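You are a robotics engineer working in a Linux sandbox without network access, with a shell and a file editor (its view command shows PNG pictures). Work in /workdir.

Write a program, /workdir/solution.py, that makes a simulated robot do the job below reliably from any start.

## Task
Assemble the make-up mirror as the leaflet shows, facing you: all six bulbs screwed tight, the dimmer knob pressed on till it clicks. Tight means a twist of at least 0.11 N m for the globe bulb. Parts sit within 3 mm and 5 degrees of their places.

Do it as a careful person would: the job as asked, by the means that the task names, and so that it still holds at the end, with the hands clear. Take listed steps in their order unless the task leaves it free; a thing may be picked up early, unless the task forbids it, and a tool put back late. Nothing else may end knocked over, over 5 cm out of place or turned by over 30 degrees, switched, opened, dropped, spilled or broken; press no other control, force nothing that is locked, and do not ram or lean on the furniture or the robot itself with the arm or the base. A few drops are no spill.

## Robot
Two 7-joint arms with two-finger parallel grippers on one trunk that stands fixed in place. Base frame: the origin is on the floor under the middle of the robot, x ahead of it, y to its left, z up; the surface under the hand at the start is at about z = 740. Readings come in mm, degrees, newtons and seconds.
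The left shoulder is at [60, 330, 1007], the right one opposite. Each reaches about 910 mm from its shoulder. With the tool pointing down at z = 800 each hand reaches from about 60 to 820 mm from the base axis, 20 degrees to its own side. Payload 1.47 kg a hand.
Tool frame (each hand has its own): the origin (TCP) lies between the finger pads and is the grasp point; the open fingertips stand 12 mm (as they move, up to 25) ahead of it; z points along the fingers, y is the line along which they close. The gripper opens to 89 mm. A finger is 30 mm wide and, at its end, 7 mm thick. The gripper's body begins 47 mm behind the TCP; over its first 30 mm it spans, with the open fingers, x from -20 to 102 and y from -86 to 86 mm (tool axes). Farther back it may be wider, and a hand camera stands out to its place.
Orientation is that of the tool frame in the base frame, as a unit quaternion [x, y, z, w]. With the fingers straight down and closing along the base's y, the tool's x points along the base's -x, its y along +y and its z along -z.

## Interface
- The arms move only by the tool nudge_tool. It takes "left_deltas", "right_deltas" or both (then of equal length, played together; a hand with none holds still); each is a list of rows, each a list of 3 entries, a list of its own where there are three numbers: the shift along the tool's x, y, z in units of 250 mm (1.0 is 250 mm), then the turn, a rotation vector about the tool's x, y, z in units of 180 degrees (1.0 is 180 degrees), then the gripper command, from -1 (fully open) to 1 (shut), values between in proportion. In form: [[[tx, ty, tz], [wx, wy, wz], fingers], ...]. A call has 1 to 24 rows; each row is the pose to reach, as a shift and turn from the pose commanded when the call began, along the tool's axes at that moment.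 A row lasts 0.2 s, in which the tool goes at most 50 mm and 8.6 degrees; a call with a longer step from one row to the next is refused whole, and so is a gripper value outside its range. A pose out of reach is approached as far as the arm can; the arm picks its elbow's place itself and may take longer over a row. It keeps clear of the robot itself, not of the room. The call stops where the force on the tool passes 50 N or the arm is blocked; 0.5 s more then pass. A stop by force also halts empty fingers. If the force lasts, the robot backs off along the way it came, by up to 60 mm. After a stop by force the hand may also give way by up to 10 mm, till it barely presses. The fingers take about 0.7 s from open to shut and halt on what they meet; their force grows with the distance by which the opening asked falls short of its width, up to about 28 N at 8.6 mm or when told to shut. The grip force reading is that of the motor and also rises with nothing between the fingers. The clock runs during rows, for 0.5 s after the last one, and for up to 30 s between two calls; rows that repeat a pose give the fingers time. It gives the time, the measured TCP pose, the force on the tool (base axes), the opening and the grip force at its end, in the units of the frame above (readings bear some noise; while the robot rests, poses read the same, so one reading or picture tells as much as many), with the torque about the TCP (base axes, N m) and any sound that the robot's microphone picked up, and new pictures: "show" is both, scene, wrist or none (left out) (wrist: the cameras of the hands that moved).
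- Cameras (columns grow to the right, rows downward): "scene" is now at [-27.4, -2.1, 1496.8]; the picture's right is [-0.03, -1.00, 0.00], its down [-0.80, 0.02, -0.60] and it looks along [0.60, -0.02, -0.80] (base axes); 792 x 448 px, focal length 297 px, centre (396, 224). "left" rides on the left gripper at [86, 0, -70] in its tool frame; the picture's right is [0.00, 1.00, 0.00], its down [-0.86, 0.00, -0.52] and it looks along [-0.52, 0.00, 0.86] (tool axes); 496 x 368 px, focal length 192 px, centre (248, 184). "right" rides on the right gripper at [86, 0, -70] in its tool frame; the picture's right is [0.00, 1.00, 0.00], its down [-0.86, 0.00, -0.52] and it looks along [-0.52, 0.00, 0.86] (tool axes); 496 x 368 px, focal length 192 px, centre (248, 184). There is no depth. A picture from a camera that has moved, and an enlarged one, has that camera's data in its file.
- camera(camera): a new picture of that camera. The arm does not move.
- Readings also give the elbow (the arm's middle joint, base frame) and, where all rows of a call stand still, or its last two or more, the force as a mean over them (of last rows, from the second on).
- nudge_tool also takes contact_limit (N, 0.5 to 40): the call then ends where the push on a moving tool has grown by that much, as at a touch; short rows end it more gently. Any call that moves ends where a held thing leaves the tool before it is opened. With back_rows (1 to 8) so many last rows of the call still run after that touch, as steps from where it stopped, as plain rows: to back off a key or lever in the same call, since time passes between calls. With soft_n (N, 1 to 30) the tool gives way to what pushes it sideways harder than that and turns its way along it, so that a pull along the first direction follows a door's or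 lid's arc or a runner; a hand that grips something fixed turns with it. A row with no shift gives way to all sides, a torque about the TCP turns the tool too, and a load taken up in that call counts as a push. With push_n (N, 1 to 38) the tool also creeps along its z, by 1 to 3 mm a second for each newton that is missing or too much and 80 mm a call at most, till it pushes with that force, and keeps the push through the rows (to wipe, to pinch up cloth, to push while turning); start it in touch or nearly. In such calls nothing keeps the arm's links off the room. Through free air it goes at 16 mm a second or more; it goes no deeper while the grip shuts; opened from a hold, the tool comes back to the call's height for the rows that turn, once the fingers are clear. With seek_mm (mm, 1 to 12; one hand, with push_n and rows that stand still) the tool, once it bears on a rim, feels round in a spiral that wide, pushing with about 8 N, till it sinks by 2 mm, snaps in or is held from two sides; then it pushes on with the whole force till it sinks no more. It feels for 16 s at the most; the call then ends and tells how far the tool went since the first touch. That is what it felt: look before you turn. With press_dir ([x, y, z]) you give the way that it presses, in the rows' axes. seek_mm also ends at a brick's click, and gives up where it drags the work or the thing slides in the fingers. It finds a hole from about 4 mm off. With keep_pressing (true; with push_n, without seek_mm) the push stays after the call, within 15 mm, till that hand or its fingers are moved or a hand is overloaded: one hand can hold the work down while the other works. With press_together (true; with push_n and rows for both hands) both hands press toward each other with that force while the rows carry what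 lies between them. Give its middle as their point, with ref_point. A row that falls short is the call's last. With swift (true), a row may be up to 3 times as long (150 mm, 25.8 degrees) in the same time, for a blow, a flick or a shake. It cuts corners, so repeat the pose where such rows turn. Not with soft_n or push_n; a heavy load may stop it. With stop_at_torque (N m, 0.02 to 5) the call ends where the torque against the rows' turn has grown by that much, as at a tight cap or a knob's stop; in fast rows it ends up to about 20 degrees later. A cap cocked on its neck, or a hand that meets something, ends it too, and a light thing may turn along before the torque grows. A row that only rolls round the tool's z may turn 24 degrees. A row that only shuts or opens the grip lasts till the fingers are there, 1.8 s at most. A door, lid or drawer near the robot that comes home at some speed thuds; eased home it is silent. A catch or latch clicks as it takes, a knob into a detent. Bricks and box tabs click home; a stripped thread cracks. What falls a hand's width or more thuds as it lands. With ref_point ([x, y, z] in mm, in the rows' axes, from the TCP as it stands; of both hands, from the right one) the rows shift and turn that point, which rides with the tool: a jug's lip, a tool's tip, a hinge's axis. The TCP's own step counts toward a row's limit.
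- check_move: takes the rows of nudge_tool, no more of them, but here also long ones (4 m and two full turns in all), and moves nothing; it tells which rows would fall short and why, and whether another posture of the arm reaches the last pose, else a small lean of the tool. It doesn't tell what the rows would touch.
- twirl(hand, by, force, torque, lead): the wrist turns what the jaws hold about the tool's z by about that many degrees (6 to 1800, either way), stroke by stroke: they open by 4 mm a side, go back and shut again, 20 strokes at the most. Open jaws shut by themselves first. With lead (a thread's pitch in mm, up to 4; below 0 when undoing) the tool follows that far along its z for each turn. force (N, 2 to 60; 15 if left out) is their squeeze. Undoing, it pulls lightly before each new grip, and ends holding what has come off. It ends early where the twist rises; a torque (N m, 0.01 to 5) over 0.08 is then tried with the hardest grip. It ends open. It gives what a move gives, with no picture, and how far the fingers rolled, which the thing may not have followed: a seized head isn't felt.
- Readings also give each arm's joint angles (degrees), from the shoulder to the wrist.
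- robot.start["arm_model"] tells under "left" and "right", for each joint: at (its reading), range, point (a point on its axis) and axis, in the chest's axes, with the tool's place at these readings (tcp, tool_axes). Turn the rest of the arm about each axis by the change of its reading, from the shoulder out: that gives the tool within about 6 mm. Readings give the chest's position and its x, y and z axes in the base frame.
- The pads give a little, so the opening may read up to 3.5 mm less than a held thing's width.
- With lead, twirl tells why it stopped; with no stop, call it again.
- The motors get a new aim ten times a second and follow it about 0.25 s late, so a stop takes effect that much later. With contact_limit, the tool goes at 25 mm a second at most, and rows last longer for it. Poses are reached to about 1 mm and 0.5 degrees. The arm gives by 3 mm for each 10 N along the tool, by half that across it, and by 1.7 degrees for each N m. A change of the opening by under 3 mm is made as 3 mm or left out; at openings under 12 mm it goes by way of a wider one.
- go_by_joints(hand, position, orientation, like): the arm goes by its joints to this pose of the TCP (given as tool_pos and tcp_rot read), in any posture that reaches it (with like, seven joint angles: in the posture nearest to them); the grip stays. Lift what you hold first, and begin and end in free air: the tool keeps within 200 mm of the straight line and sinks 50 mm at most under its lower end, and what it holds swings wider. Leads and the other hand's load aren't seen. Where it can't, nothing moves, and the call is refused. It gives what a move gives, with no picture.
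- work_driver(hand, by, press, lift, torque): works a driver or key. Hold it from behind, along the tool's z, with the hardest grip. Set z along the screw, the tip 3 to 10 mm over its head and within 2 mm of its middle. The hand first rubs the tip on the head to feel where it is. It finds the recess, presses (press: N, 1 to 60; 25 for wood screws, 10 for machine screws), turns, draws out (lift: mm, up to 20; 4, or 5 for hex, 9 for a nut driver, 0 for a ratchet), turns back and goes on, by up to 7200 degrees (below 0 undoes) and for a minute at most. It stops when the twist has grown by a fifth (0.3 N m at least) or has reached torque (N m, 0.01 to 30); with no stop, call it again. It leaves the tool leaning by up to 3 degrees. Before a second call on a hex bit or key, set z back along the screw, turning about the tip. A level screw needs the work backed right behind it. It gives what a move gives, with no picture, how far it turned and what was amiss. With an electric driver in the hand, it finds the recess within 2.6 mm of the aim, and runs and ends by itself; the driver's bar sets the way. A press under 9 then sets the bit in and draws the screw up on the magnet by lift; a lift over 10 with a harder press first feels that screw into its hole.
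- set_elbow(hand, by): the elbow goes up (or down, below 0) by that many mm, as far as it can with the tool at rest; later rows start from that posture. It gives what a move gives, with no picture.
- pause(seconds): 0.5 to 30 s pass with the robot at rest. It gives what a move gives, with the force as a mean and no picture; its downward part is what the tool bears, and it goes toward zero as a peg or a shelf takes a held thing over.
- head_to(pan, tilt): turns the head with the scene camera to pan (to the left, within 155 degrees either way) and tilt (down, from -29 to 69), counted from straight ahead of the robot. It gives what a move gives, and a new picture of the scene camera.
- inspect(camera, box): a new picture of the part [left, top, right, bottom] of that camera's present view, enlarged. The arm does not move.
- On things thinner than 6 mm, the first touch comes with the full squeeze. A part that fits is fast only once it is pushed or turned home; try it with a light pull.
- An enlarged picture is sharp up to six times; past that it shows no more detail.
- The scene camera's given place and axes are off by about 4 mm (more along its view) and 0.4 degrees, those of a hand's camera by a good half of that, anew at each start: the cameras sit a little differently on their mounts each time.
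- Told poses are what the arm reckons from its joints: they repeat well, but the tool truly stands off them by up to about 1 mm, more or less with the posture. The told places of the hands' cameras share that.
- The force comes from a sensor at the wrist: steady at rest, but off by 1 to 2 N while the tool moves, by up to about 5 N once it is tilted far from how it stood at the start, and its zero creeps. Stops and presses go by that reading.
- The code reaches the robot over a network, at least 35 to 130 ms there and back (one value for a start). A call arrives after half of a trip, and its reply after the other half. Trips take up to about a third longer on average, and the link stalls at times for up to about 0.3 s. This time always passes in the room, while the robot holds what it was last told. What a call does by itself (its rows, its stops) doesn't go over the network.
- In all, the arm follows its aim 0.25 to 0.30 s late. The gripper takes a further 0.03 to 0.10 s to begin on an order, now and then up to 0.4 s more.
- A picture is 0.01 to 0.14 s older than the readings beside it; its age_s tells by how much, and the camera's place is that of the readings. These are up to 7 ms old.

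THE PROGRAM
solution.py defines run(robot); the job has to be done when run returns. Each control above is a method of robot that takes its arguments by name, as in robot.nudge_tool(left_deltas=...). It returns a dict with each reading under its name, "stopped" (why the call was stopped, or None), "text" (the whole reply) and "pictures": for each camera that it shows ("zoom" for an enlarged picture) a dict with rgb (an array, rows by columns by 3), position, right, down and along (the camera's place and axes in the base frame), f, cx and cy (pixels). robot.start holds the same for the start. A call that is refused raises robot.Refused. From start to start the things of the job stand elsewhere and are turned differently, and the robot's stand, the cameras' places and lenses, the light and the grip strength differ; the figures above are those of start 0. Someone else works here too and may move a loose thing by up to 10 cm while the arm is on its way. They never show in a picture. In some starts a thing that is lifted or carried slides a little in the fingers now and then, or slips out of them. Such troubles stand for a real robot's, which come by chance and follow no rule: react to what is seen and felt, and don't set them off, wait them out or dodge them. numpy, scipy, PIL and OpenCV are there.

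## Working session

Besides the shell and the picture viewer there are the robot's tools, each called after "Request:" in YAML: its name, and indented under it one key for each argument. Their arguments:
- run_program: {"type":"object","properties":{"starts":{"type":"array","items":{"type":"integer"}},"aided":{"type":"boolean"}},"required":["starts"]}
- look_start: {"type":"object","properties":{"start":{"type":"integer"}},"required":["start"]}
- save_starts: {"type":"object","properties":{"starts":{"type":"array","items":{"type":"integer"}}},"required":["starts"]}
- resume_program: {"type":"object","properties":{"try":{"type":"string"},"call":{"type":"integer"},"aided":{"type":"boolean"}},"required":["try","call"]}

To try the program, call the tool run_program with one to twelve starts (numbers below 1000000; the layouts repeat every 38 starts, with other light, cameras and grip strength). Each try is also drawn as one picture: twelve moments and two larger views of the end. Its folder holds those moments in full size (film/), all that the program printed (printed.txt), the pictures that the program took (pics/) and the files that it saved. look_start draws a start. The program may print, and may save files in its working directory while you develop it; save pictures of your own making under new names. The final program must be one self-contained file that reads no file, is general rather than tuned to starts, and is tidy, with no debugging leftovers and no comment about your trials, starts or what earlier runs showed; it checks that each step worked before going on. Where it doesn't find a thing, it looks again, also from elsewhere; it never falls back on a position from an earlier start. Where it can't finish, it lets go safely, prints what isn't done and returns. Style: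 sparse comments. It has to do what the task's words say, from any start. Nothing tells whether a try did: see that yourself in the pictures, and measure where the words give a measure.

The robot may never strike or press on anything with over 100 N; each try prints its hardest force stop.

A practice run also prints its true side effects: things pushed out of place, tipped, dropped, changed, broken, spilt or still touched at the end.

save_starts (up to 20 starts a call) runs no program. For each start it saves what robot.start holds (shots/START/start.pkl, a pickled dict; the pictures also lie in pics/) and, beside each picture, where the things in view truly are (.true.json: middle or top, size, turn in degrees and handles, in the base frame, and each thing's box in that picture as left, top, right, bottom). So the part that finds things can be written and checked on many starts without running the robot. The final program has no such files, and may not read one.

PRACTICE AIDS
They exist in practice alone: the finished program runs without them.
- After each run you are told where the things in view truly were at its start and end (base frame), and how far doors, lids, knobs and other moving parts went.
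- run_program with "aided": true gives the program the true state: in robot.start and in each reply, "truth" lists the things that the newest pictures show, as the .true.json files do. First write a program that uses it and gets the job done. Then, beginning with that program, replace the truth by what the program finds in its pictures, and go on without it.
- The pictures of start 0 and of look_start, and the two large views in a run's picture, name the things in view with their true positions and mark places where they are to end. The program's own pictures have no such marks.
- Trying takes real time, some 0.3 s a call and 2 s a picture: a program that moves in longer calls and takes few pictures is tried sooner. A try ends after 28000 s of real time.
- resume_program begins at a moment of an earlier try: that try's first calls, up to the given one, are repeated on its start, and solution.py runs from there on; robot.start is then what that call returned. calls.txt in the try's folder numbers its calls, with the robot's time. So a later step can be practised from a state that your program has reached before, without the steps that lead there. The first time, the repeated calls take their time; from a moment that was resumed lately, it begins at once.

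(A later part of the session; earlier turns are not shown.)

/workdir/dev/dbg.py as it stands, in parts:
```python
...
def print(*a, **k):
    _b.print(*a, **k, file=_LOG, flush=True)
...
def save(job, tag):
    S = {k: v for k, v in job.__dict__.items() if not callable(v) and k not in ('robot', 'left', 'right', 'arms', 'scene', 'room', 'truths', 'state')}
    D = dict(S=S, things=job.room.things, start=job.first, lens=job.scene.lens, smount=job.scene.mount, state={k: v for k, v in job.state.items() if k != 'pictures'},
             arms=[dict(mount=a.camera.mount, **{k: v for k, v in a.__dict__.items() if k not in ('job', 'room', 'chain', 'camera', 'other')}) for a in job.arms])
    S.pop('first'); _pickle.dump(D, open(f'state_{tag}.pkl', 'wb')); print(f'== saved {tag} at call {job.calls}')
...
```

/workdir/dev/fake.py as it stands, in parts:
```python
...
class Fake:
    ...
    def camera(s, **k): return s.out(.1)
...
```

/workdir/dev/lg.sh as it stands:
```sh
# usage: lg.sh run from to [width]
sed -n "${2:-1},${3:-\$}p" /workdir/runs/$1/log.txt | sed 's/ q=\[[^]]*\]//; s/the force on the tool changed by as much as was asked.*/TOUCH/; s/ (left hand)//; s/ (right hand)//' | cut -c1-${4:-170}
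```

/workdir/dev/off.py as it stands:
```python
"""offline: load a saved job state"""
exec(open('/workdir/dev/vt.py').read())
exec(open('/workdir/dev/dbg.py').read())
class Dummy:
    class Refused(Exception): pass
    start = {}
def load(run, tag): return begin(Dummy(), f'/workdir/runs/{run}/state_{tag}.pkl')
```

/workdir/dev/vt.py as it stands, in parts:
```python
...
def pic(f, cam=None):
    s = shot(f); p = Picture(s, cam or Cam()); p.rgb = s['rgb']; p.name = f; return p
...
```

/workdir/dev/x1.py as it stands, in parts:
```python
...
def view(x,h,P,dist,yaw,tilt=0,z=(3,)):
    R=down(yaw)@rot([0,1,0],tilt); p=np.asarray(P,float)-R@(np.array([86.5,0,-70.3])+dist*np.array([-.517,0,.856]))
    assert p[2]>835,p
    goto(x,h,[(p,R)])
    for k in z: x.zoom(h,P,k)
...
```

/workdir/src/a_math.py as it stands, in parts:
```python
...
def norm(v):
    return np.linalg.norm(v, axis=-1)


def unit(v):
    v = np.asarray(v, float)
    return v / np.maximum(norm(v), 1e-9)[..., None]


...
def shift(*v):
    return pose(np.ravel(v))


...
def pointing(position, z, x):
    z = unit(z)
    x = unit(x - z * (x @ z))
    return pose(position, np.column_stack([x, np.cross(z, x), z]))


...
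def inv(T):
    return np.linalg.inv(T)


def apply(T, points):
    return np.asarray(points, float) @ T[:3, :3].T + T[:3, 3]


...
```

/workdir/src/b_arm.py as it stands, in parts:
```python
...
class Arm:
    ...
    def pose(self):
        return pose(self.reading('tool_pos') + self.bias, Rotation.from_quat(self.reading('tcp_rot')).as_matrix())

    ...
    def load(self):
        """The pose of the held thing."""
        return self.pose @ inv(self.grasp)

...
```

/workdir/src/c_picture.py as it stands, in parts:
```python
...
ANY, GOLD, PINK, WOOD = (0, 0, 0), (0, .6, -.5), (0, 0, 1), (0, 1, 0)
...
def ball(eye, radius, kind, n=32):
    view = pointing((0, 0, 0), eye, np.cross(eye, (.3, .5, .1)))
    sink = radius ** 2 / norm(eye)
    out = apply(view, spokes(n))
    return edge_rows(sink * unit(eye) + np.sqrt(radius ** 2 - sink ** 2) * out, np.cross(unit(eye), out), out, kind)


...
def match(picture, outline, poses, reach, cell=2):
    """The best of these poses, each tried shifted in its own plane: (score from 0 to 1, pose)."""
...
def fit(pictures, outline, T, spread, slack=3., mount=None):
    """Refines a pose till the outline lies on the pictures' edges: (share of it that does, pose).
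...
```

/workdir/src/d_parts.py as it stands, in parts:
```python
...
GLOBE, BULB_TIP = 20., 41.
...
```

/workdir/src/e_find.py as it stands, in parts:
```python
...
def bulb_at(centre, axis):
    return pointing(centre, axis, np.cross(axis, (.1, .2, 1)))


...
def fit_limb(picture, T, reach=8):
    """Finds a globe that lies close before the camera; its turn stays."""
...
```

```bash
cd /workdir; cat dev/fake.py; cat dev/k1.py | head -60; ls shots/0 shots/0/pics; python3 -c "
import json;print(json.dumps(json.load(open('shots/11/pics/000_scene.true.json')))[:1500])"
```

```text
"""kinematic stand-in for the robot: catches coding errors and tests planning offline"""
import os; os.environ['FAKE'] = '1'; os.environ['OMP_NUM_THREADS'] = '1'
import pickle, json, sys, time, numpy as np
from scipy.spatial.transform import Rotation
class Fake:
    class Refused(Exception): pass
    def __init__(s, start, M):
        s.M = M; s.start = pickle.load(open(f'/workdir/shots/{start}/start.pkl', 'rb')); s.r = dict(s.start)
        L = []
        for c in ['scene', 'left', 'right']:
            for t in json.load(open(f'/workdir/shots/{start}/pics/000_{c}.true.json'))['things']:
                if not any(t['name'] == u['name'] and t['centre'] == u['centre'] for u in L): L.append(t)
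        s.start['truth'] = s.r['truth'] = L; s.r['text'] = ''
        s.ch = {h: M.Chain(s.start['arm_model'][h], M.pose(s.start['chest position'])) for h in ('left', 'right')}
        s.q = {h: np.radians(s.start[h + '_joint angles']) for h in s.ch}; s.t = 0
    def out(s, dt):
        s.t += dt; s.r = dict(s.r); s.r['t'] = round(s.t, 1)
        for h in s.ch:
            T = s.ch[h].forward(s.q[h][None])[0][0]; s.r[h + '_tool_pos'] = T[:3, 3].tolist(); s.r[h + '_tcp_rot'] = Rotation.from_matrix(T[:3, :3]).as_quat().tolist(); s.r[h + '_joint angles'] = np.degrees(s.q[h]).tolist()
        return s.r
    def nudge_tool(s, **k):
        s.r['text'] = ''
        for h in s.ch:
            if h + '_deltas' not in k: continue
            rows = k[h + '_deltas']; assert len(rows) <= 24
            T = s.ch[h].forward(s.q[h][None])[0][0]
            P = [T @ s.M.twist(np.r_[np.array(r[0]) * 250, np.array(r[1]) * 180]) for r in rows]
            path, miss = s.ch[h].follow(s.q[h][None], P); s.q[h] = path[0, -1]
            if miss[0] > 2 or (path[0] < s.ch[h].limits[:, 0]).any() or (path[0] > s.ch[h].limits[:, 1]).any(): s.r['text'] = 'out of reach'
            s.r[h + '_opening'] = round(89 * (1 - rows[-1][2]) / 2, 1)
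        return s.out(.2 * len(rows) + .6)
    def go_by_joints(s, hand, position, orientation, like):
        d = np.abs(np.degrees(s.q[hand]) - like).max(); s.q[hand] = np.radians(like); return s.out(1 + d / 50)
    def pause(s, seconds): return s.out(seconds)
    def camera(s, **k): return s.out(.1)
    def inspect(s, **k): return {'pictures': {'zoom': s.start['pictures']['scene']}, 'text': '', 'stopped': None, 'truth': s.r['truth']}
    def head_to(s, **k): return {**s.out(1), 'pictures': {'scene': s.start['pictures']['scene']}}
    def __getattr__(s, n): return lambda **k: s.out(1)
if __name__ == '__main__':
    sys.path.insert(0, '/workdir'); import solution as M
    for st in sys.argv[1:]:
        t = time.time(); M.run(Fake(int(st), M)); print('cpu', time.time() - t)
import sys; sys.path.insert(0,'dev')
from x0 import *
s=pickle.load(open('shots/0/start.pkl','rb'))
def fk(h,q):
    m=s['arm_model'][h];Rm=np.eye(3);t=np.array(s['chest position']);pts=[];ax=[]
    for i in range(7):
        p=np.array(m['point'][i]);a=unit(m['axis'][i])
        pts.append(Rm@p+t);ax.append(Rm@a)
        r=rot(a,q[i]-m['at'][i]); t=t+Rm@(p-r@p);Rm=Rm@r
    return Rm@m['tcp']+t,Rm@np.array(m['tool_axes']).T,np.array(pts),np.array(ax)
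def track(h,q,q1,n=40):
    q=np.array(q,float);p0,R0,_,_=fk(h,q);p1,R1,_,_=fk(h,q1);w=Rot.from_matrix(R0.T@R1).as_rotvec()
    for i in range(1,n+1):
        pt=p0+(p1-p0)*i/n;Rt=R0@Rot.from_rotvec(w*i/n).as_matrix()
        for _ in range(3):
            p,R,P,A=fk(h,q);J=np.vstack([np.cross(A,p-P).T/1000,A.T])
            e=np.r_[(pt-p)/1000,Rot.from_matrix(Rt@R.T).as_rotvec()]
            q+=np.degrees(np.linalg.pinv(J)@e)
    print(q,fk(h,q)[2][3]);print(np.array(q1),fk(h,q1)[2][3]);print()
L=[[76.4,-23.5,-63.0,118.9,-21.8,73.4,-157.9],[67.1,-33.0,-55.5,126.9,-27.7,74.9,-155.8],[120.2,-34.1,-112.8,114.5,-37.8,57.2,-153.8]]
for a,b in zip(L,L[1:]):track('left',a,b)
L=[[54.8,-9.6,-25.2,115.4,-4.2,73.4,-148.8],[44.5,38.3,-23.2,84.3,16.2,60.7,-162.3],[30.6, 64.5, -17.2, 35.1, 19.7, 92.0, -159.5],[35.8, 53.1, -18.0, 53.4, 19.0, 85.6, -159.8],[41.2, 9.0, -28.9, 151.5, -1.7, 1.1, -164.8],[26.1, 18.3, -14.6, 126.8, 9.4, 46.5, -175.2],[-41.0, 9.8, 36.1, 143.6, -7.6, 36.8, -177.7],[8.0, 57.9, 36.9, 54.1, -12.6, 101.2, -141.9],[10.9, 47.3, 41.7, 61.1, -6.8, 102.6, -132.0]]
for a,b in zip(L,L[1:]):track('right',a,b)
shots/0:
pics
start.pkl

shots/0/pics:
000_left.json
000_left.png
000_left.true.json
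000_right.json
000_right.png
000_right.true.json
000_scene.json
000_scene.png
000_scene.true.json
{"time_s": 0.0, "things": [{"name": "mirror foot", "centre": [778.0, -124.0, 767.0], "size": [200.0, 115.0, 54.0], "yaw": 3.0, "tilt": 0, "foot_top_z": [740.0, 794.0], "box": [397, 184, 432, 219]}, {"name": "mirror frame", "centre": [553.0, -131.0, 789.0], "size": [196.0, 302.0, 34.0], "yaw": 1.0, "tilt": 0, "foot_top_z": [772.0, 806.0], "box": [378, 216, 467, 268]}, {"name": "ring dish", "centre": [673.0, 203.0, 761.0], "size": [56.0, 56.0, 26.0], "yaw": -161.0, "tilt": 0, "foot_top_z": [748.0, 774.0], "box": [322, 215, 338, 229]}, {"name": "dimmer knob", "centre": [663.0, -442.0, 757.0], "size": [26.0, 26.0, 18.0], "yaw": 86.0, "tilt": 0, "foot_top_z": [748.0, 766.0], "box": [494, 214, 502, 222]}, {"name": "globe bulb", "centre": [604.0, 89.0, 765.0], "size": [40.0, 40.0, 60.0], "yaw": 50.0, "tilt": 74, "foot_top_z": [730.0, 800.0], "box": [352, 230, 365, 242]}, {"name": "globe bulb", "centre": [686.0, 92.0, 767.0], "size": [40.0, 40.0, 60.0], "yaw": -42.0, "tilt": 85, "foot_top_z": [743.0, 792.0], "box": [354, 212, 365, 225]}, {"name": "globe bulb", "centre": [586.0, 181.0, 764.0], "size": [40.0, 40.0, 60.0], "yaw": 45.0, "tilt": 69, "foot_top_z": [731.0, 796.0], "box": [326, 234, 342, 246]}, {"name": "globe bulb", "centre": [751.0, -458.0, 764.0], "size": [40.0, 40.0, 60.0], "yaw": 33.0, "tilt": 71, "foot_top_z": [728.0, 800.0], "box": [490, 196, 500, 206]}, {"name": "globe bulb", "centre": [610.0, -422.0, 764.0], "size": [40.0, 40.0, 60.0], "yaw": 22.0, "tilt": 69, "foot
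```

```bash
cd /workdir; sh dev/lg.sh 029_start1 117 292 150 | grep -v "go_b\|check_hold\|>> take\|nudg[1-4] " | head -90
```

```text
>> fit_frame
>> stand_bulb right bulb 25
#98 t=138.2 nudg8 R contact_limit=5 p=[392.6 -373.6 770.5] F=[-0.1 -0.1 -0.1] T=[0.01 -0.01 0.01] op=50.7 
   grasp [0.6 -0.6 14.5] axis [0.78 -0.00 0.63] tool [0.62 0.25 -0.75]
   grasp [0.8 -0.6 15.0] axis [0.78 -0.01 0.63]
    bulb 25 at [413.1 -366.0 815.9] err [-0.9 -0.0 -0.1] yaw -68.3/119.0 tilt 93.3/93 (#101)
   grasp [1.4 0.6 14.9] axis [0.80 -0.01 0.60]
    bulb 25 at [578.0 -376.7 838.2] err [0.0 0.3 1.2] yaw 153.5/-106.0 tilt 2.1/0 (#104)
#106 t=149.5 nudg10 R contact_limit=2.5 p=[572.4 -384.4 809.5] F=[-0.3 0.0 -0.3] T=[0.02 -0.03 -0.02] op=39.2 stopped in row 6: TOUCH
>> stand_bulb right bulb 24
>> look_round right
    bulb 24 at [491.7 -368.2 766.8] err [-0.3 -2.2 -0.2] yaw -20.4/146.0 tilt 90.3/88 (#113)
    bulb 25 at [579.2 -375.0 778.7] err [0.2 0.0 0.7] yaw -26.6/-107.0 tilt 0.0/0 (#113)
    bulb 28 at [621.8 -347.7 764.8] err [-0.2 -0.7 0.8] yaw -21.2/71.0 tilt 71.9/70 (#113)
>> stand_bulb right bulb 28
#117 t=162.8 nudg8 R contact_limit=5 p=[615.8 -360.3 781.6] F=[0.0 0.0 0.0] T=[0.02 -0.01 0.01] op=50.7 
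   grasp [0.5 -0.3 13.6] axis [0.72 -0.42 0.55] tool [0.09 0.23 -0.97]
   grasp [0.5 -0.5 14.0] axis [0.70 -0.44 0.56]
    bulb 28 at [621.5 -347.6 820.9] err [-0.5 -0.6 -0.1] yaw -20.0/66.0 tilt 70.8/71 (#120)
   grasp [0.9 -0.1 13.6] axis [0.73 -0.44 0.53]
    bulb 28 at [540.7 124.3 838.8] err [-0.3 -0.7 -0.2] yaw 93.3/-177.0 tilt 2.1/0 (#123)
#125 t=173.8 nudg10 R contact_limit=2.5 p=[529.5 123.2 808.6] F=[-0.4 0.0 0.0] T=[0.02 0.00 0.03] op=39.6 stopped in row 5: TOUCH
>> stand_bulb right bulb 24
>> stand_bulb left bulb 27
#132 t=186.4 nudg9 L  p=[455.7 183.1 847.7] F=[0.3 0.1 0.3] T=[0.01 0.05 0.00] op=50.7 
#135 t=189.4 nudg8 L contact_limit=5 p=[470.3 170.2 781.6] F=[0.4 -0.1 0.2] T=[0.01 0.06 0.00] op=50.7 
   grasp [-0.6 0.1 14.5] axis [0.80 -0.00 0.60] tool [0.20 -0.17 -0.97]
   grasp [-4.1 1.6 18.5] axis [0.76 -0.02 0.65]
    bulb 27 at [478.7 161.8 814.1] err [-2.3 -0.2 -4.9] yaw -122.4/24.0 tilt 64.7/70 (#138)
   grasp [-0.6 0.2 15.8] axis [0.78 -0.02 0.63]
    bulb 27 at [479.3 129.9 838.6] err [2.3 -3.1 1.6] yaw 33.3/144.0 tilt 1.6/5 (#141)
#143 t=199.0 nudg10 L contact_limit=2.5 p=[475.1 139.4 811.1] F=[0.3 0.0 0.0] T=[0.03 0.03 -0.03] op=38.9 stopped in row 4: TOUCH
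>> stand_bulb left bulb 26
#152 t=215.9 nudg8 L contact_limit=5 p=[606.2 90.3 780.1] F=[0.4 0.3 0.2] T=[-0.05 0.05 0.03] op=50.3 
   grasp [0.0 0.8 14.9] axis [0.97 -0.26 -0.03] tool [-0.13 0.21 -0.97]
   grasp [-0.2 0.2 15.9] axis [0.96 -0.26 -0.01]
    bulb 26 at [597.0 87.6 821.0] err [2.0 -0.4 -2.0] yaw 122.8/81.0 tilt 90.5/96 (#155)
   grasp [-0.0 0.9 14.8] axis [0.97 -0.25 -0.00]
    bulb 26 at [445.9 320.0 818.5] err [-0.1 1.0 -0.5] yaw -147.2/-111.0 tilt 68.5/72 (#158)
#160 t=226.5 nudg10 L contact_limit=2.5 p=[440.2 323.7 773.7] F=[0.4 0.1 0.0] T=[-0.03 0.05 0.03] op=40.3 
>> stand_bulb left bulb 23
#167 t=235.5 nudg8 L contact_limit=5 p=[645.0 185.9 779.4] F=[0.6 0.1 0.4] T=[-0.03 0.10 0.01] op=50.7 
   grasp [-0.1 -0.1 14.7] axis [0.64 -0.00 0.77] tool [0.48 0.11 -0.87]
   grasp [0.4 0.4 14.5] axis [0.69 -0.03 0.72]
    bulb 23 at [663.3 189.0 819.9] err [0.3 -1.0 0.9] yaw -72.4/-72.0 tilt 73.2/71 (#170)
#171 t=241.4 nudg12 L  p=[604.5 130.3 858.3] F=[0.2 0.1 0.2] T=[0.04 0.00 -0.01] op=38.9 
   grasp [2.5 -0.4 15.8] axis [0.63 -0.01 0.78]
    bulb 23 at [600.1 121.3 835.7] err [1.1 -1.7 -0.3] yaw -26.2/-25.0 tilt 4.8/2 (#172)
#174 t=244.4 nudg10 L contact_limit=2.5 p=[604.2 129.4 812.2] F=[-0.4 0.4 0.5] T=[0.04 -0.01 0.01] op=38.9 stopped in row 5: TOUCH
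>> look_round left
#179 t=255.3 nudg13 L  p=[455.7 296.4 904.7] F=[0.5 -0.1 0.3] T=[-0.01 0.05 0.04] op=50.3 
    bulb 26 at [449.0 322.8 756.7] err [0.0 0.8 0.7] yaw -143.4/-87.0 tilt 69.9/69 (#181)
>> stand_bulb left bulb 26
#186 t=266.2 nudg8 L contact_limit=5 p=[439.8 328.9 772.5] F=[1.0 -0.1 0.3] T=[0.00 0.13 0.02] op=50.3 
   grasp [-0.2 0.0 14.0] axis [0.93 0.10 0.35] tool [0.22 0.14 -0.97]
   grasp [-0.1 0.8 14.0] axis [0.95 0.09 0.31]
    bulb 26 at [449.3 321.2 811.4] err [0.3 0.2 0.4] yaw -143.7/-85.0 tilt 71.6/69 (#189)
   grasp [-0.3 1.0 13.9] axis [0.95 0.09 0.31]
    bulb 26 at [446.6 320.9 818.1] err [-0.4 -0.1 0.1] yaw -123.1/-28.0 tilt 69.0/67 (#191)
#193 t=276.3 nudg10 L contact_limit=2.5 p=[438.3 329.4 773.9] F=[0.4 -0.2 0.5] T=[-0.01 0.04 0.00] op=39.6 stopped in row 10: TOUCH
>> look_round left
#196 t=283.5 nudg18 L  p=[437.0 290.5 904.9] F=[0.5 0.3 0.2] T=[-0.05 0.06 0.05] op=51.1 
    bulb 26 at [446.3 323.2 756.7] err [0.3 0.2 0.7] yaw -130.7/-16.0 tilt 69.6/69 (#198)
>> stand_bulb left bulb 26
#199 t=290.4 nudg19 L  p=[438.9 331.5 843.2] F=[0.3 -0.2 0.2] T=[0.02 0.03 0.02] op=51.1 
#202 t=293.4 nudg8 L contact_limit=5 p=[436.9 330.0 773.3] F=[0.3 -0.1 0.2] T=[0.01 0.05 0.01] op=51.1 
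   grasp [0.7 -0.5 14.6] axis [0.94 -0.00 0.35] tool [-0.00 0.00 -1.00]
   grasp [8.4 0.9 10.6] axis [0.93 -0.04 0.37]
    bulb 26 at [450.7 315.9 814.8] err [4.7 -5.1 3.8] yaw -128.7/-14.0 tilt 68.6/69 (#205)
#206 t=298.7 nudg7 L  p=[428.7 328.4 830.0] F=[0.4 0.1 0.2] T=[-0.03 0.06 0.02] op=38.9 
   grasp [8.5 0.7 10.3] axis [0.93 -0.00 0.38]
    bulb 26 at [448.3 327.7 817.0] err [7.3 -2.3 4.0] yaw -91.9/-3.0 tilt 67.9/69 (#207)
#209 t=302.6 nudg10 L contact_limit=2.5 p=[428.7 328.2 773.5] F=[0.7 -0.1 0.8] T=[0.01 0.08 0.02] op=38.9 stopped in row 9: TOUCH
>> look_round left
#212 t=308.0 nudg10 L  p=[418.7 296.2 904.2] F=[0.4 0.3 0.3] T=[-0.06 0.06 0.02] op=50.3 
    bulb 26 at [442.7 334.0 756.7] err [0.7 -0.0 0.7] yaw -90.3/25.0 tilt 69.2/69 (#214)
>> stand_bulb left bulb 26
#215 t=313.1 nudg10 L  p=[429.6 313.9 840.3] F=[0.4 0.0 0.1] T=[0.00 0.05 0.02] op=50.3 
#218 t=316.1 nudg8 L contact_limit=5 p=[430.6 330.7 772.2] F=[0.3 0.1 0.5] T=[-0.03 0.05 0.02] op=50.3 
   grasp [0.1 -0.7 13.9] axis [0.93 0.10 0.35] tool [0.02 0.26 -0.97]
```

```bash
cd /workdir; python3 - <<'EOF'
import glob
from PIL import Image
fs = ['runs/029_start6/pics/%03d_zoom.png' % n for n in (54, 57, 59, 62)]
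ims = [Image.open(f) for f in fs]; S = Image.new('RGB', (496*2, 368*2))
for i, im in enumerate(ims): S.paste(im, (i%2*496, i//2*368))
S.save('v/a.png')
EOF
```

```text
(no output)
```

View /workdir/v/a.png

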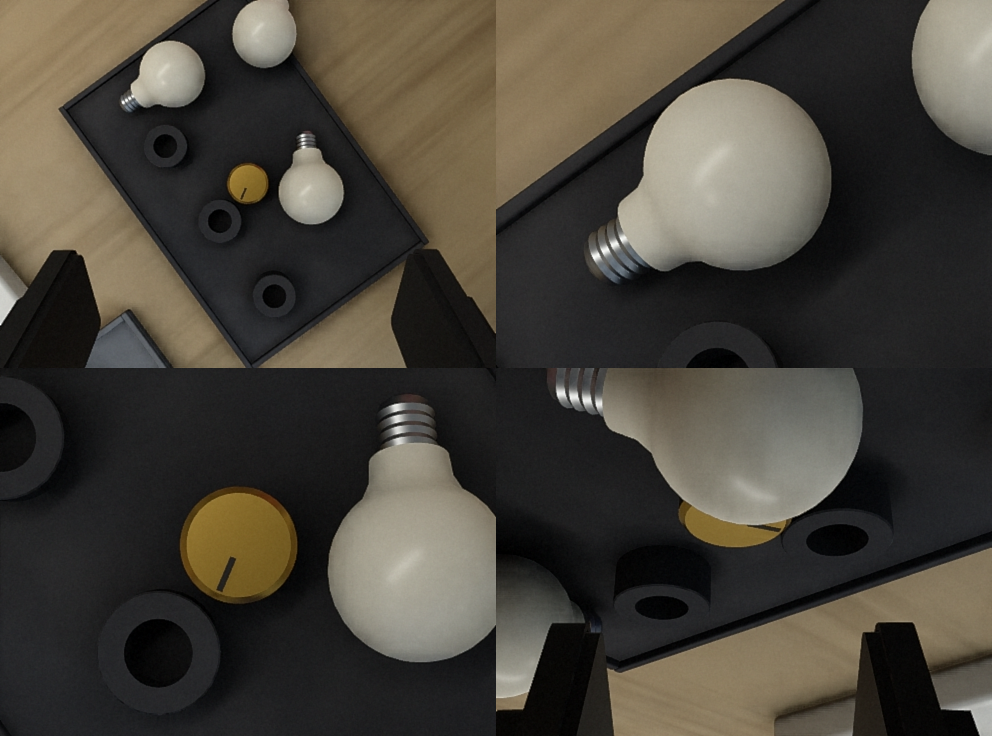

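```bash
cd /workdir; sed -n 1,12p runs/029_start1/calls.txt | cut -c1-150; cat > dev/pc.py <<'EOF'
"""call number -> picture file of a whole try"""
import glob, re
def picmap(run):
    n, out = 0, {}
    calls = [l for l in open(f'/workdir/runs/{run}/calls.txt') if re.match(r'\s*\d+', l)]
    Z = sorted(glob.glob(f'/workdir/runs/{run}/pics/*_zoom.png'), key=lambda f: int(f.split('/')[-1].split('_')[0]))
    I = [int(re.match(r'\s*(\d+)', l)[1]) for l in calls if 'inspect' in l]
    return dict(zip(I, Z))
if __name__ == '__main__':
    import sys
    from PIL import Image
    m = picmap(sys.argv[1]); ims = [Image.open(m[int(c)]).resize((496, 368)) for c in sys.argv[2:]]; w = min(3, len(ims))
    S = Image.new('RGB', (496 * w, 368 * ((len(ims) + w - 1) // w)))
    for i, im in enumerate(ims): S.paste(im, (i % w * 496, i // w * 368))
    S.save('/workdir/v/a.png')
EOF
python3 dev/pc.py 029_start1 110 111 138 141 205 207
```

```text
1 1.2 s head_to
2 5.4 s go_by_joints
3 9.0 s go_by_joints
4 9.1 s inspect
5 9.1 s inspect
6 9.2 s inspect
7 9.2 s inspect
8 14.8 s inspect
9 14.9 s inspect
10 19.0 s go_by_joints
11 19.0 s inspect
12 20.8 s nudge_toolTraceback (most recent call last):
  File "/workdir/dev/pc.py", line 12, in <module>
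    m = picmap(sys.argv[1]); ims = [Image.open(m[int(c)]).resize((496, 368)) for c in sys.argv[2:]]; w = min(3, len(ims))
                                               ~^^^^^^^^
KeyError: 110
```

View /workdir/v/a.png

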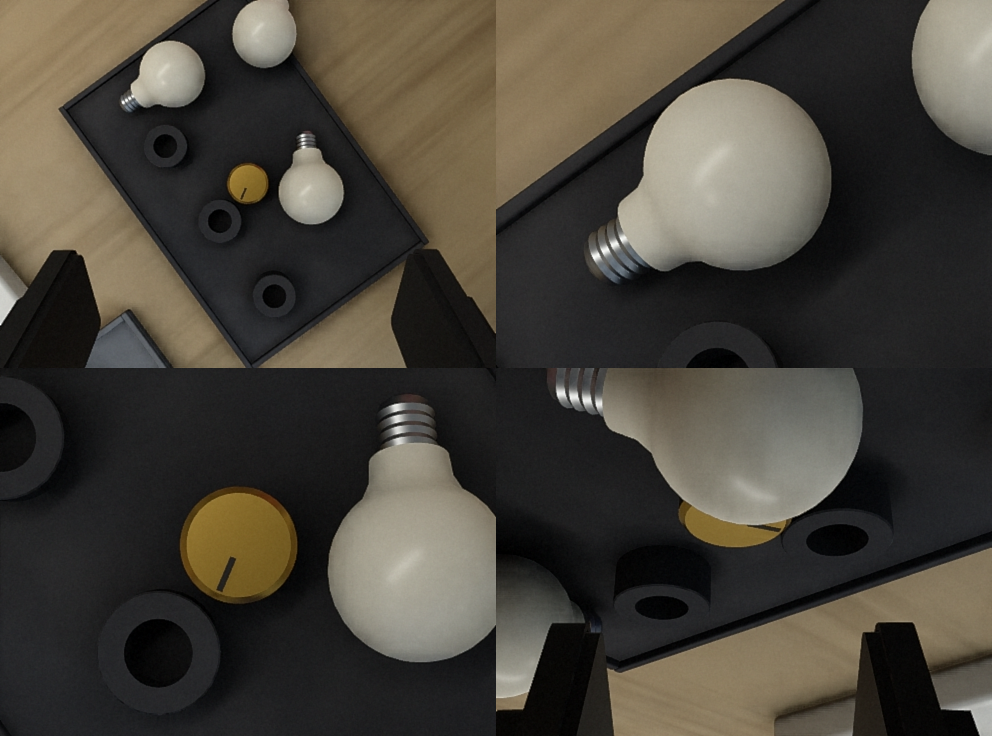

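```bash
cd /workdir; grep -c inspect runs/029_start1/calls.txt; ls runs/029_start1/pics/*_zoom.png | wc -l; sed -n 108,116p runs/029_start1/calls.txt; python3 dev/pc.py 029_start1 111 112 138 141 205 207
```

```text
196
196
108 151.9 s nudge_tool
109 153.1 s nudge_tool
110 155.7 s go_by_joints
111 155.8 s inspect
112 155.9 s inspect
113 156.1 s inspect
114 159.8 s go_by_joints
115 159.8 s inspect
116 160.7 s nudge_tool
```

View /workdir/v/a.png

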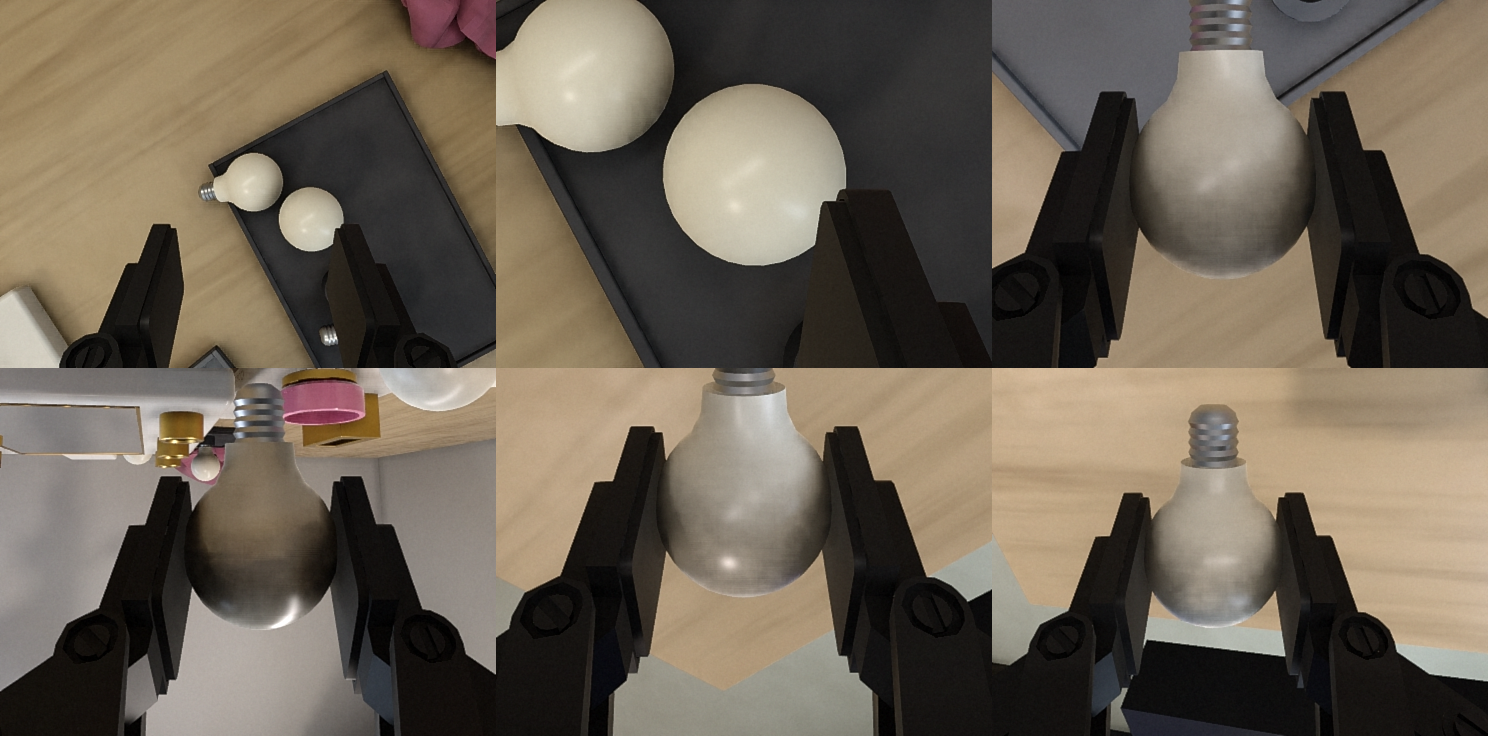

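```bash
cd /workdir; cat > dev/held.py <<'EOF'
exec(open('/workdir/dev/off.py').read()); exec(open('/workdir/dev/pc.py').read().split('if __name__')[0])
def vec(s): return np.array([float(x) for x in s.split()])
def cases(run):
    job = load(run, sorted(glob.glob(f'/workdir/runs/{run}/state_c*.pkl'))[0].split('state_')[1][:-4]); m = picmap(run)
    side, prior, call, out, name = None, None, 0, [], ''
    L = open(f'/workdir/runs/{run}/log.txt').read().split('\n')
    for i, l in enumerate(L):
        if l.startswith('>> take'): side, name = l.split()[2:4]; prior = None
        g = re.match(r'   grasp \[(.*?)\] axis \[(.*?)\] tool', l)
        if g: prior = vec(g[1]), vec(g[2])
        c = re.match(r'#(\d+)', l)
        if c: call = int(c[1])
        if name == 'bulb' and prior and (l.startswith('>> check_hold') or 'check_bulb:' in l):
            k = call + 1 + ('see_socket' in L[i - 1]); arm = getattr(job, side); p = pic(m[k], arm.camera); P = p.told @ inv(arm.camera.offset)
            out.append(dict(run=run, call=k, p=p, P=P, B=P @ bulb_at(*prior), end='check_bulb' in l, side=side))
    return out
EOF
cat > dev/u3.py <<'EOF'
exec(open('/workdir/dev/held.py').read())
C = cases('029_start1') + cases('029_start2')
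def v1(p, B, P): return fit_limb(p, B)
def limb2(P, B):
    y = None
    def make(view):
        y = view[:3, :3].T @ P[:3, 1]; ax = view[:3, :3].T @ B[:3, 2]
        def o(eye):
            r = ball(eye, GLOBE, ANY, 64); return r[(np.abs(r[:, 6:9] @ y) < CUT) & (r[:, 6:9] @ ax < .75)]
        return o
    return make
def v2(p, B, P, reach=6):
    way = unit(B[:3, 3] - p.pose[:3, 3]); V = pointing(B[:3, 3], way, p.pose[:3, 0]); o = limb2(P, B)(V)
    views = [V @ shift(0, 0, d) for d in np.arange(-reach, reach + 1, 3)]
    F = [fit([p], o, W, (2, 2, 4, 0, 0, 0), 1.2) for W in [V] + [match(p, o, [W], reach, .7)[1] for W in views]]
    s, W = max(F, key=lambda f: f[0] - .015 * norm(f[1][:3, 3] - B[:3, 3]))
    return s, pose(W[:3, 3], B[:3, :3])
for c in C:
    row = f"{c['run'][-2:]} {c['call']:4d} {c['side'][0]} {'E' if c['end'] else 's'} prior {apply(inv(c['P']), c['B'][:3, 3])}"
    s, T = v1(c['p'], c['B'], c['P']); row += f" | {s:.2f} {apply(inv(c['P']), T[:3, 3]).round(1)}"
    for CUT in (2, .9):
        s, T = v2(c['p'], c['B'], c['P']); row += f" | {s:.2f} {apply(inv(c['P']), T[:3, 3]).round(1)}"
    print(row)
EOF
python3 dev/u3.py
```

```text
t1  101 r s prior [ 0.6 -0.6 14.5] | 0.75 [ 1.5  0.1 15.3] | 0.92 [ 1.5  0.1 15.3] | 1.00 [ 1.5  0.1 15.3]
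t1  104 r s prior [ 0.6 -0.6 14.5] | 0.73 [ 1.3  0.1 15.5] | 0.94 [ 1.3  0.1 15.4] | 0.90 [ 1.4  0.1 15.4]
t1  120 r s prior [ 0.5 -0.3 13.6] | 0.71 [ 1.1  0.2 14. ] | 0.86 [ 0.9  0.1 14.1] | 0.90 [ 1.   0.2 14. ]
t1  123 r s prior [ 0.5 -0.3 13.6] | 0.73 [ 0.7  0.1 14.3] | 0.92 [ 0.6  0.1 14.3] | 0.90 [ 0.6  0.1 14.3]
t1  138 l s prior [-0.6  0.1 14.5] | 0.62 [-3.6  1.4 18.6] | 0.90 [-0.4  0.7 15.8] | 0.93 [-0.2  0.6 15.6]
t1  141 l s prior [-0.6  0.1 14.5] | 0.73 [-0.7  0.6 16. ] | 0.96 [-0.7  0.6 16. ] | 0.93 [-0.6  0.6 15.9]
t1  155 l s prior [ 0.   0.8 14.9] | 0.73 [-0.4  0.5 15.8] | 0.73 [-0.1  0.4 15.6] | 0.77 [-0.1  0.4 15.5]
t1  158 l s prior [ 0.   0.8 14.9] | 0.48 [-7.4  1.4 20.1] | 0.70 [ 0.   0.6 14.9] | 0.66 [-0.5  0.7 15.3]
t1  170 l s prior [-0.1 -0.1 14.7] | 0.71 [ 1.1  0.6 15. ] | 0.90 [ 0.8  0.7 15.1] | 0.93 [ 1.2  0.6 14.9]
t1  172 l s prior [-0.1 -0.1 14.7] | 0.35 [ 2.   0.8 16.5] | 0.90 [ 0.7  0.6 15.4] | 0.87 [ 0.9  0.6 15.3]
t1  189 l s prior [-0.2 -0.  14. ] | 0.69 [ 0.4  0.8 14.1] | 0.90 [ 0.4  0.8 14.2] | 0.81 [ 0.4  0.8 14.1]
t1  191 l s prior [-0.2  0.  14. ] | 0.77 [ 0.3  0.8 14.1] | 0.92 [ 0.4  0.8 14.1] | 0.97 [ 0.3  0.8 14.1]
t1  205 l s prior [ 0.7 -0.5 14.6] | 0.40 [ 9.2  0.8 10.8] | 0.90 [ 1.1  0.6 15.3] | 0.97 [ 1.6  0.6 15. ]
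t1  207 l s prior [ 0.7 -0.5 14.6] | 0.52 [ 9.2  0.7 10.5] | 0.60 [ 1.4  0.7 15.2] | 0.75 [ 1.3  0.8 15.4]
t1  221 l s prior [ 0.1 -0.7 13.9] | 0.40 [8.6 1.  9.1] | 0.71 [ 0.6  0.8 14.1] | 0.84 [ 0.6  0.9 14.1]
t1  223 l s prior [ 0.1 -0.7 13.9] | 0.69 [ 0.6  0.8 14. ] | 0.79 [ 0.5  0.8 14.1] | 0.72 [ 0.5  0.8 14. ]
t1  237 l s prior [-0.7 -0.1 14.1] | 0.52 [-3.5  0.  17.1] | 0.81 [-0.2  0.9 14.1] | 0.84 [-0.5  0.9 14.4]
t1  239 l s prior [-0.7 -0.1 14.1] | 0.56 [-3.6 -0.  17. ] | 0.92 [-0.5  0.8 14.3] | 0.91 [-0.6  0.9 14.4]
t1  253 l s prior [ 0.6  0.6 13. ] | 0.38 [-5.   1.  17.3] | 0.81 [ 0.9  0.9 13.6] | 0.94 [ 0.6  0.9 13.8]
t1  255 l s prior [ 0.6  0.6 13. ] | 0.58 [-2.2  0.  16.2] | 0.83 [ 0.7  0.8 13.7] | 0.75 [ 0.8  0.8 13.7]
t1  271 l s prior [-0.8  0.3 14.4] | 0.75 [-0.3  0.6 14.9] | 0.92 [-0.3  0.6 14.9] | 0.94 [-0.1  0.7 14.8]
t1  273 l s prior [-0.8  0.3 14.4] | 0.56 [-3.1 -0.2 17.6] | 0.83 [-0.1  0.7 15. ] | 0.84 [-0.1  0.7 14.9]
t1  287 l s prior [-0.2  0.3 14.4] | 0.73 [-0.6  0.7 15.9] | 0.77 [-0.6  0.7 15.9] | 0.73 [-0.7  0.8 16. ]
t1  289 l s prior [-0.2  0.3 14.4] | 0.77 [-0.6  0.7 15.8] | 0.81 [-0.7  0.7 15.8] | 0.75 [-0.4  0.7 15.6]
t1  303 l s prior [ 0.4  0.3 14.4] | 0.38 [-4.6  1.1 18.4] | 0.85 [ 1.3  0.9 14.6] | 0.88 [ 1.   0.9 14.8]
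t1  305 l s prior [ 0.4  0.3 14.4] | 0.75 [ 1.1  0.8 14.6] | 0.90 [ 1.1  0.8 14.6] | 0.91 [ 1.2  0.8 14.5]
t1  319 l s prior [-0.8  0.2 14. ] | 0.58 [-3.7 -0.1 17.5] | 0.85 [-0.1  0.9 14.2] | 0.88 [-0.3  0.9 14.4]
t1  321 l s prior [-0.8  0.2 14. ] | 0.75 [-0.3  0.8 14.3] | 0.92 [-0.3  0.8 14.2] | 0.94 [-0.2  0.9 14.2]
t1  335 l s prior [-0.   0.2 14. ] | 0.35 [-6.5  0.9 18.7] | 0.88 [ 0.6  0.9 14.2] | 0.91 [ 0.4  0.9 14.3]
t1  337 l s prior [ 0.   0.2 14. ] | 0.67 [ 0.4  0.8 14.3] | 0.83 [ 0.4  0.8 14.3] | 0.78 [ 0.4  0.8 14.3]
t1  351 l s prior [-1.   0.3 13.7] | 0.48 [-5.7  1.2 18.1] | 0.90 [-0.3  0.9 14.6] | 0.97 [-0.5  0.9 14.7]
t1  353 l s prior [-1.   0.3 13.7] | 0.69 [-0.3  0.8 14.7] | 0.88 [-0.4  0.8 14.7] | 0.81 [-0.4  0.8 14.7]
t1  367 l s prior [-0.4  0.  14.5] | 0.75 [-1.3  0.7 15.2] | 0.94 [-1.2  0.7 15.1] | 0.91 [-1.   0.7 15. ]
t1  369 l s prior [-0.4  0.  14.5] | 0.44 [ 7.4  1.  10.1] | 0.87 [-1.1  0.7 15.3] | 0.81 [-1.   0.7 15.2]
t1  383 l s prior [-0.4  0.4 14.7] | 0.44 [-6.   1.2 18.9] | 0.90 [-0.3  0.8 15.1] | 1.00 [-0.4  0.9 15.2]
t1  385 l s prior [-0.4  0.4 14.7] | 0.79 [-0.4  0.8 15.2] | 0.96 [-0.3  0.8 15.1] | 0.97 [-0.2  0.9 15. ]
t1  431 l E prior [-0.3  0.2  7.3] | 0.90 [-0.4  0.7  7.1] | 0.85 [-0.5  0.6  7.2] | 0.83 [-0.3  0.7  7. ]
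t1  436 l E prior [-0.3  0.2  7.3] | 0.83 [-0.4  0.7  6.4] | 0.90 [-0.5  0.7  6.4] | 0.95 [-0.3  0.7  6.3]
t1  494 l E prior [ 0.3 -0.1  7.8] | 0.88 [0.4 0.6 8.2] | 0.88 [0.4 0.6 8.2] | 0.82 [0.6 0.6 8. ]
t1  498 l E prior [ 0.3 -0.1  7.8] | 0.83 [0.5 0.6 8.4] | 0.86 [0.5 0.6 8.3] | 0.84 [0.6 0.6 8.3]
t1  553 r E prior [-0.5  0.3  8.9] | 0.85 [-0.1  0.1  9.2] | 0.86 [-0.2  0.1  9.2] | 0.84 [0.  0.1 9. ]
t1  557 r E prior [-0.5  0.3  8.9] | 0.92 [-0.2  0.1  9.2] | 0.94 [-0.3  0.1  9.2] | 0.98 [-0.1  0.1  9.1]
t1  625 l s prior [ 0.2  0.4 13.8] | 0.73 [ 0.2  0.8 14.7] | 0.88 [ 0.4  0.7 14.6] | 0.90 [ 0.5  0.8 14.6]
t1  627 l s prior [ 0.2  0.4 13.8] | 0.75 [ 0.5  0.7 14.6] | 0.96 [ 0.6  0.7 14.5] | 1.00 [ 0.6  0.8 14.5]
t1  642 l s prior [ 0.6 -0.1 14.1] | 0.75 [ 1.7  0.7 14.9] | 0.94 [ 1.6  0.7 15. ] | 0.97 [ 1.7  0.7 14.9]
t1  665 l s prior [-0.4  0.3 13.2] | 0.81 [-1.   0.7 13.7] | 0.86 [-1.2  0.7 13.8] | 0.84 [-0.9  0.7 13.5]
t1  669 l s prior [-0.4  0.3 13.2] | 0.56 [ 8.7  0.7 10.2] | 0.50 [ 6.2  0.3 13.8] | 0.73 [ 8.   0.7 11.2]
t2  103 r s prior [ 0.2 -0.1 13.9] | 0.77 [ 0.4 -0.1 14.2] | 0.98 [ 0.  -0.1 14.4] | 1.00 [ 0.5 -0.  14.1]
t2  106 r s prior [ 0.2 -0.1 13.9] | 0.75 [-0.1 -0.2 14.5] | 0.88 [-0.1 -0.2 14.4] | 0.80 [ 0.3 -0.2 14.2]
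t2  133 l s prior [-0.8 -0.  14.2] | 0.54 [-0.8  0.3 15. ] | 0.82 [-0.7  0.3 14.7] | 0.90 [-0.5  0.3 14.5]
t2  135 l s prior [-0.8  0.  14.2] | 0.79 [-1.   0.3 14.9] | 0.92 [-1.   0.3 14.9] | 0.83 [-0.9  0.3 14.8]
t2  149 l s prior [-0.1  1.1 13.4] | 0.73 [ 1.   0.4 14. ] | 0.92 [ 1.   0.4 14.1] | 0.97 [ 1.1  0.4 14. ]
t2  151 l s prior [-0.1  1.1 13.4] | 0.75 [ 0.8  0.3 14.3] | 0.96 [ 0.7  0.3 14.3] | 0.97 [ 0.8  0.3 14.2]
t2  165 l s prior [ 0.3 -0.4 13.6] | 0.94 [-0.2  0.3 14.1] | 0.92 [-0.1  0.3 14.1] | 0.91 [-0.1  0.3 14.1]
t2  168 l s prior [ 0.3 -0.4 13.6] | 0.85 [ 0.5  0.3 13.6] | 0.89 [ 0.4  0.3 13.6] | 0.89 [ 0.5  0.3 13.6]
t2  216 l E prior [-0.  -0.1  8.2] | 0.50 [-2.8  0.  10.2] | 0.84 [0.6 0.3 8.1] | 0.86 [0.7 0.3 8.1]
t2  223 l E prior [ 0.  -0.1  8.2] | 0.90 [0.5 0.3 8.3] | 0.84 [0.5 0.3 8.3] | 0.84 [0.6 0.3 8.3]
t2  283 l E prior [0.  0.2 7.9] | 0.88 [0.6 0.4 8.1] | 0.88 [0.6 0.4 8. ] | 0.86 [0.6 0.4 8.1]
t2  287 l E prior [0.  0.2 7.9] | 0.90 [0.5 0.4 8.2] | 0.89 [0.5 0.4 8.2] | 0.86 [0.6 0.4 8.2]
t2  338 r E prior [-0.5  0.2  9. ] | 0.85 [-0.2 -0.1  9.4] | 0.86 [-0.2 -0.1  9.4] | 0.84 [-0.2 -0.1  9.4]
t2  363 r E prior [-0.6 -0.6  7.9] | 0.81 [ 0.2 -0.1  8. ] | 0.84 [ 0.1 -0.1  8. ] | 0.80 [ 0.2 -0.1  8. ]
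t2  367 r E prior [-0.6 -0.6  7.9] | 0.94 [-0.1 -0.1  8.2] | 0.97 [-0.1 -0.2  8.3] | 0.95 [-0.1 -0.1  8.2]
t2  426 r E prior [-0.9 -0.5  8.6] | 0.92 [-0.8 -0.1  8.8] | 0.97 [-0.8 -0.1  8.8] | 0.95 [-0.8 -0.1  8.7]
t2  431 r E prior [-0.9 -0.5  8.6] | 0.85 [-0.5 -0.1  8.8] | 0.88 [-0.6 -0.1  8.8] | 0.86 [-0.5 -0.1  8.7]
t2  476 l E prior [0.1 0.  7.8] | 0.83 [0.5 0.3 8.1] | 0.88 [0.5 0.3 8. ] | 0.86 [0.6 0.3 8. ]
t2  480 l E prior [0.1 0.  7.8] | 0.90 [0.4 0.3 8. ] | 0.89 [0.5 0.3 7.9] | 0.86 [0.6 0.3 7.8]
t2  525 r s prior [-0.3  0.4 13.8] | 0.67 [ 0.7 -0.1 14.2] | 0.86 [ 0.3 -0.1 14.4] | 1.00 [ 0.8 -0.1 14.1]
t2  527 r s prior [-0.3  0.4 13.8] | 0.81 [ 0.3 -0.1 14.8] | 1.00 [ 0.2 -0.1 14.8] | 1.00 [ 0.3 -0.  14.8]
t2  540 r E prior [-0.   0.3  8.3] | 0.56 [-1.2 -0.1  9.1] | 0.80 [-0.  -0.1  8.4] | 0.77 [ 0.4 -0.   8.2]
t2  544 r E prior [0.  0.3 8.3] | 0.79 [ 0.7 -0.   8.1] | 0.88 [ 0.7 -0.1  8.1] | 0.89 [ 0.8 -0.1  8. ]
```

```bash
cd /workdir; sh dev/lg.sh 029_start1 844 880 170 ; python3 dev/pc.py 029_start1 665 669
```

```text
>> stand_bulb left bulb 62
>> take left bulb 62
#658 t=959.6 go_b L  p=[446.6 336.6 843.8] F=[0.2 -0.2 0.2] T=[0.03 0.00 0.00] op=48.8 
#659 t=960.5 nudg2 L  p=[445.2 338.1 844.0] F=[0.2 0.1 0.3] T=[-0.02 0.01 0.01] op=52.2 
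#661 t=961.4 nudg1 L  p=[445.4 336.6 804.9] F=[0.5 -0.3 0.4] T=[0.03 0.03 -0.01] op=52.2 
#662 t=963.6 nudg8 L contact_limit=5 p=[444.1 337.0 771.5] F=[0.6 -0.1 0.2] T=[0.00 0.06 0.01] op=51.4 
#663 t=964.7 nudg1 L  p=[444.5 337.3 771.7] F=[0.5 -0.1 0.0] T=[0.01 0.04 0.00] op=38.9 
   grasp [-0.4 0.3 13.2] axis [-0.94 0.00 0.35] tool [-0.00 0.00 -1.00]
#664 t=966.1 nudg4 L  p=[444.1 336.7 826.9] F=[0.3 -0.2 -0.2] T=[0.02 0.00 0.00] op=38.9 
>> check_hold left
   grasp [-1.1 0.6 13.3] axis [-0.94 0.00 0.35]
    bulb 62 at [452.2 327.3 811.2] err [1.2 0.3 1.2] yaw -139.9/152.0 tilt 69.7/65 (#665)
#666 t=969.3 go_b L  p=[654.1 172.9 1102.8] F=[0.9 0.0 -0.2] T=[0.01 0.03 -0.01] op=38.9 
#667 t=970.9 go_b L  p=[608.3 -72.6 1389.0] F=[0.7 -0.3 -0.1] T=[0.01 -0.08 -0.03] op=38.9 
#668 t=973.9 go_b L  p=[570.6 -367.0 855.0] F=[0.9 -0.1 0.2] T=[0.04 0.01 -0.09] op=38.5 
>> check_hold left
   grasp [9.1 0.7 7.9] axis [-0.94 0.00 0.35]
    bulb 62 at [579.6 -374.9 851.4] err [0.6 -0.9 1.4] yaw 63.7/-28.0 tilt 0.1/6 (#669)
#670 t=975.4 nudg4 L  p=[570.2 -366.3 798.5] F=[0.9 -0.3 -0.1] T=[0.03 -0.02 -0.06] op=38.5 
#671 t=977.0 nudg10 L contact_limit=2.5 p=[570.0 -366.4 793.8] F=[0.5 0.1 0.2] T=[0.03 0.03 -0.10] op=38.5 stopped in row 5: TOUCH
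#672 t=978.5 nudg4 L push_n=5 p=[569.7 -366.7 793.0] F=[-1.5 2.1 4.2] T=[0.07 0.02 -0.06] op=38.5 
#673 t=981.0 nudg2 L push_n=5 seek_mm=4 p=[569.1 -366.0 783.6] F=[0.6 0.0 1.2] T=[0.03 -0.01 -0.06] op=38.5 the left tool went since the first touch: [0.0, 0.8, -9.5] | s
#674 t=982.0 nudg1 L  p=[569.2 -365.9 783.5] F=[0.6 0.0 0.3] T=[0.03 0.00 -0.06] op=51.1 
#675 t=983.9 nudg3 L  p=[522.4 -327.0 804.5] F=[0.8 -0.2 0.3] T=[0.04 0.00 -0.06] op=51.1 
>> look_round left
!! look_round: the left arm finds no way there
!! fit_bulb: the left arm finds no way there
Setback: the left arm finds no way there.
>> clear_hand left
#676 t=990.0 nudg5 L contact_limit=15 p=[475.9 -287.5 827.4] F=[0.9 -0.1 0.3] T=[0.03 0.02 -0.09] op=51.1 
>> clear_hand right
>> survey
!! survey: the left arm finds no way back
Setback: the left arm finds no way back.
>> clear_hand left
>> clear_hand right
>> survey
```

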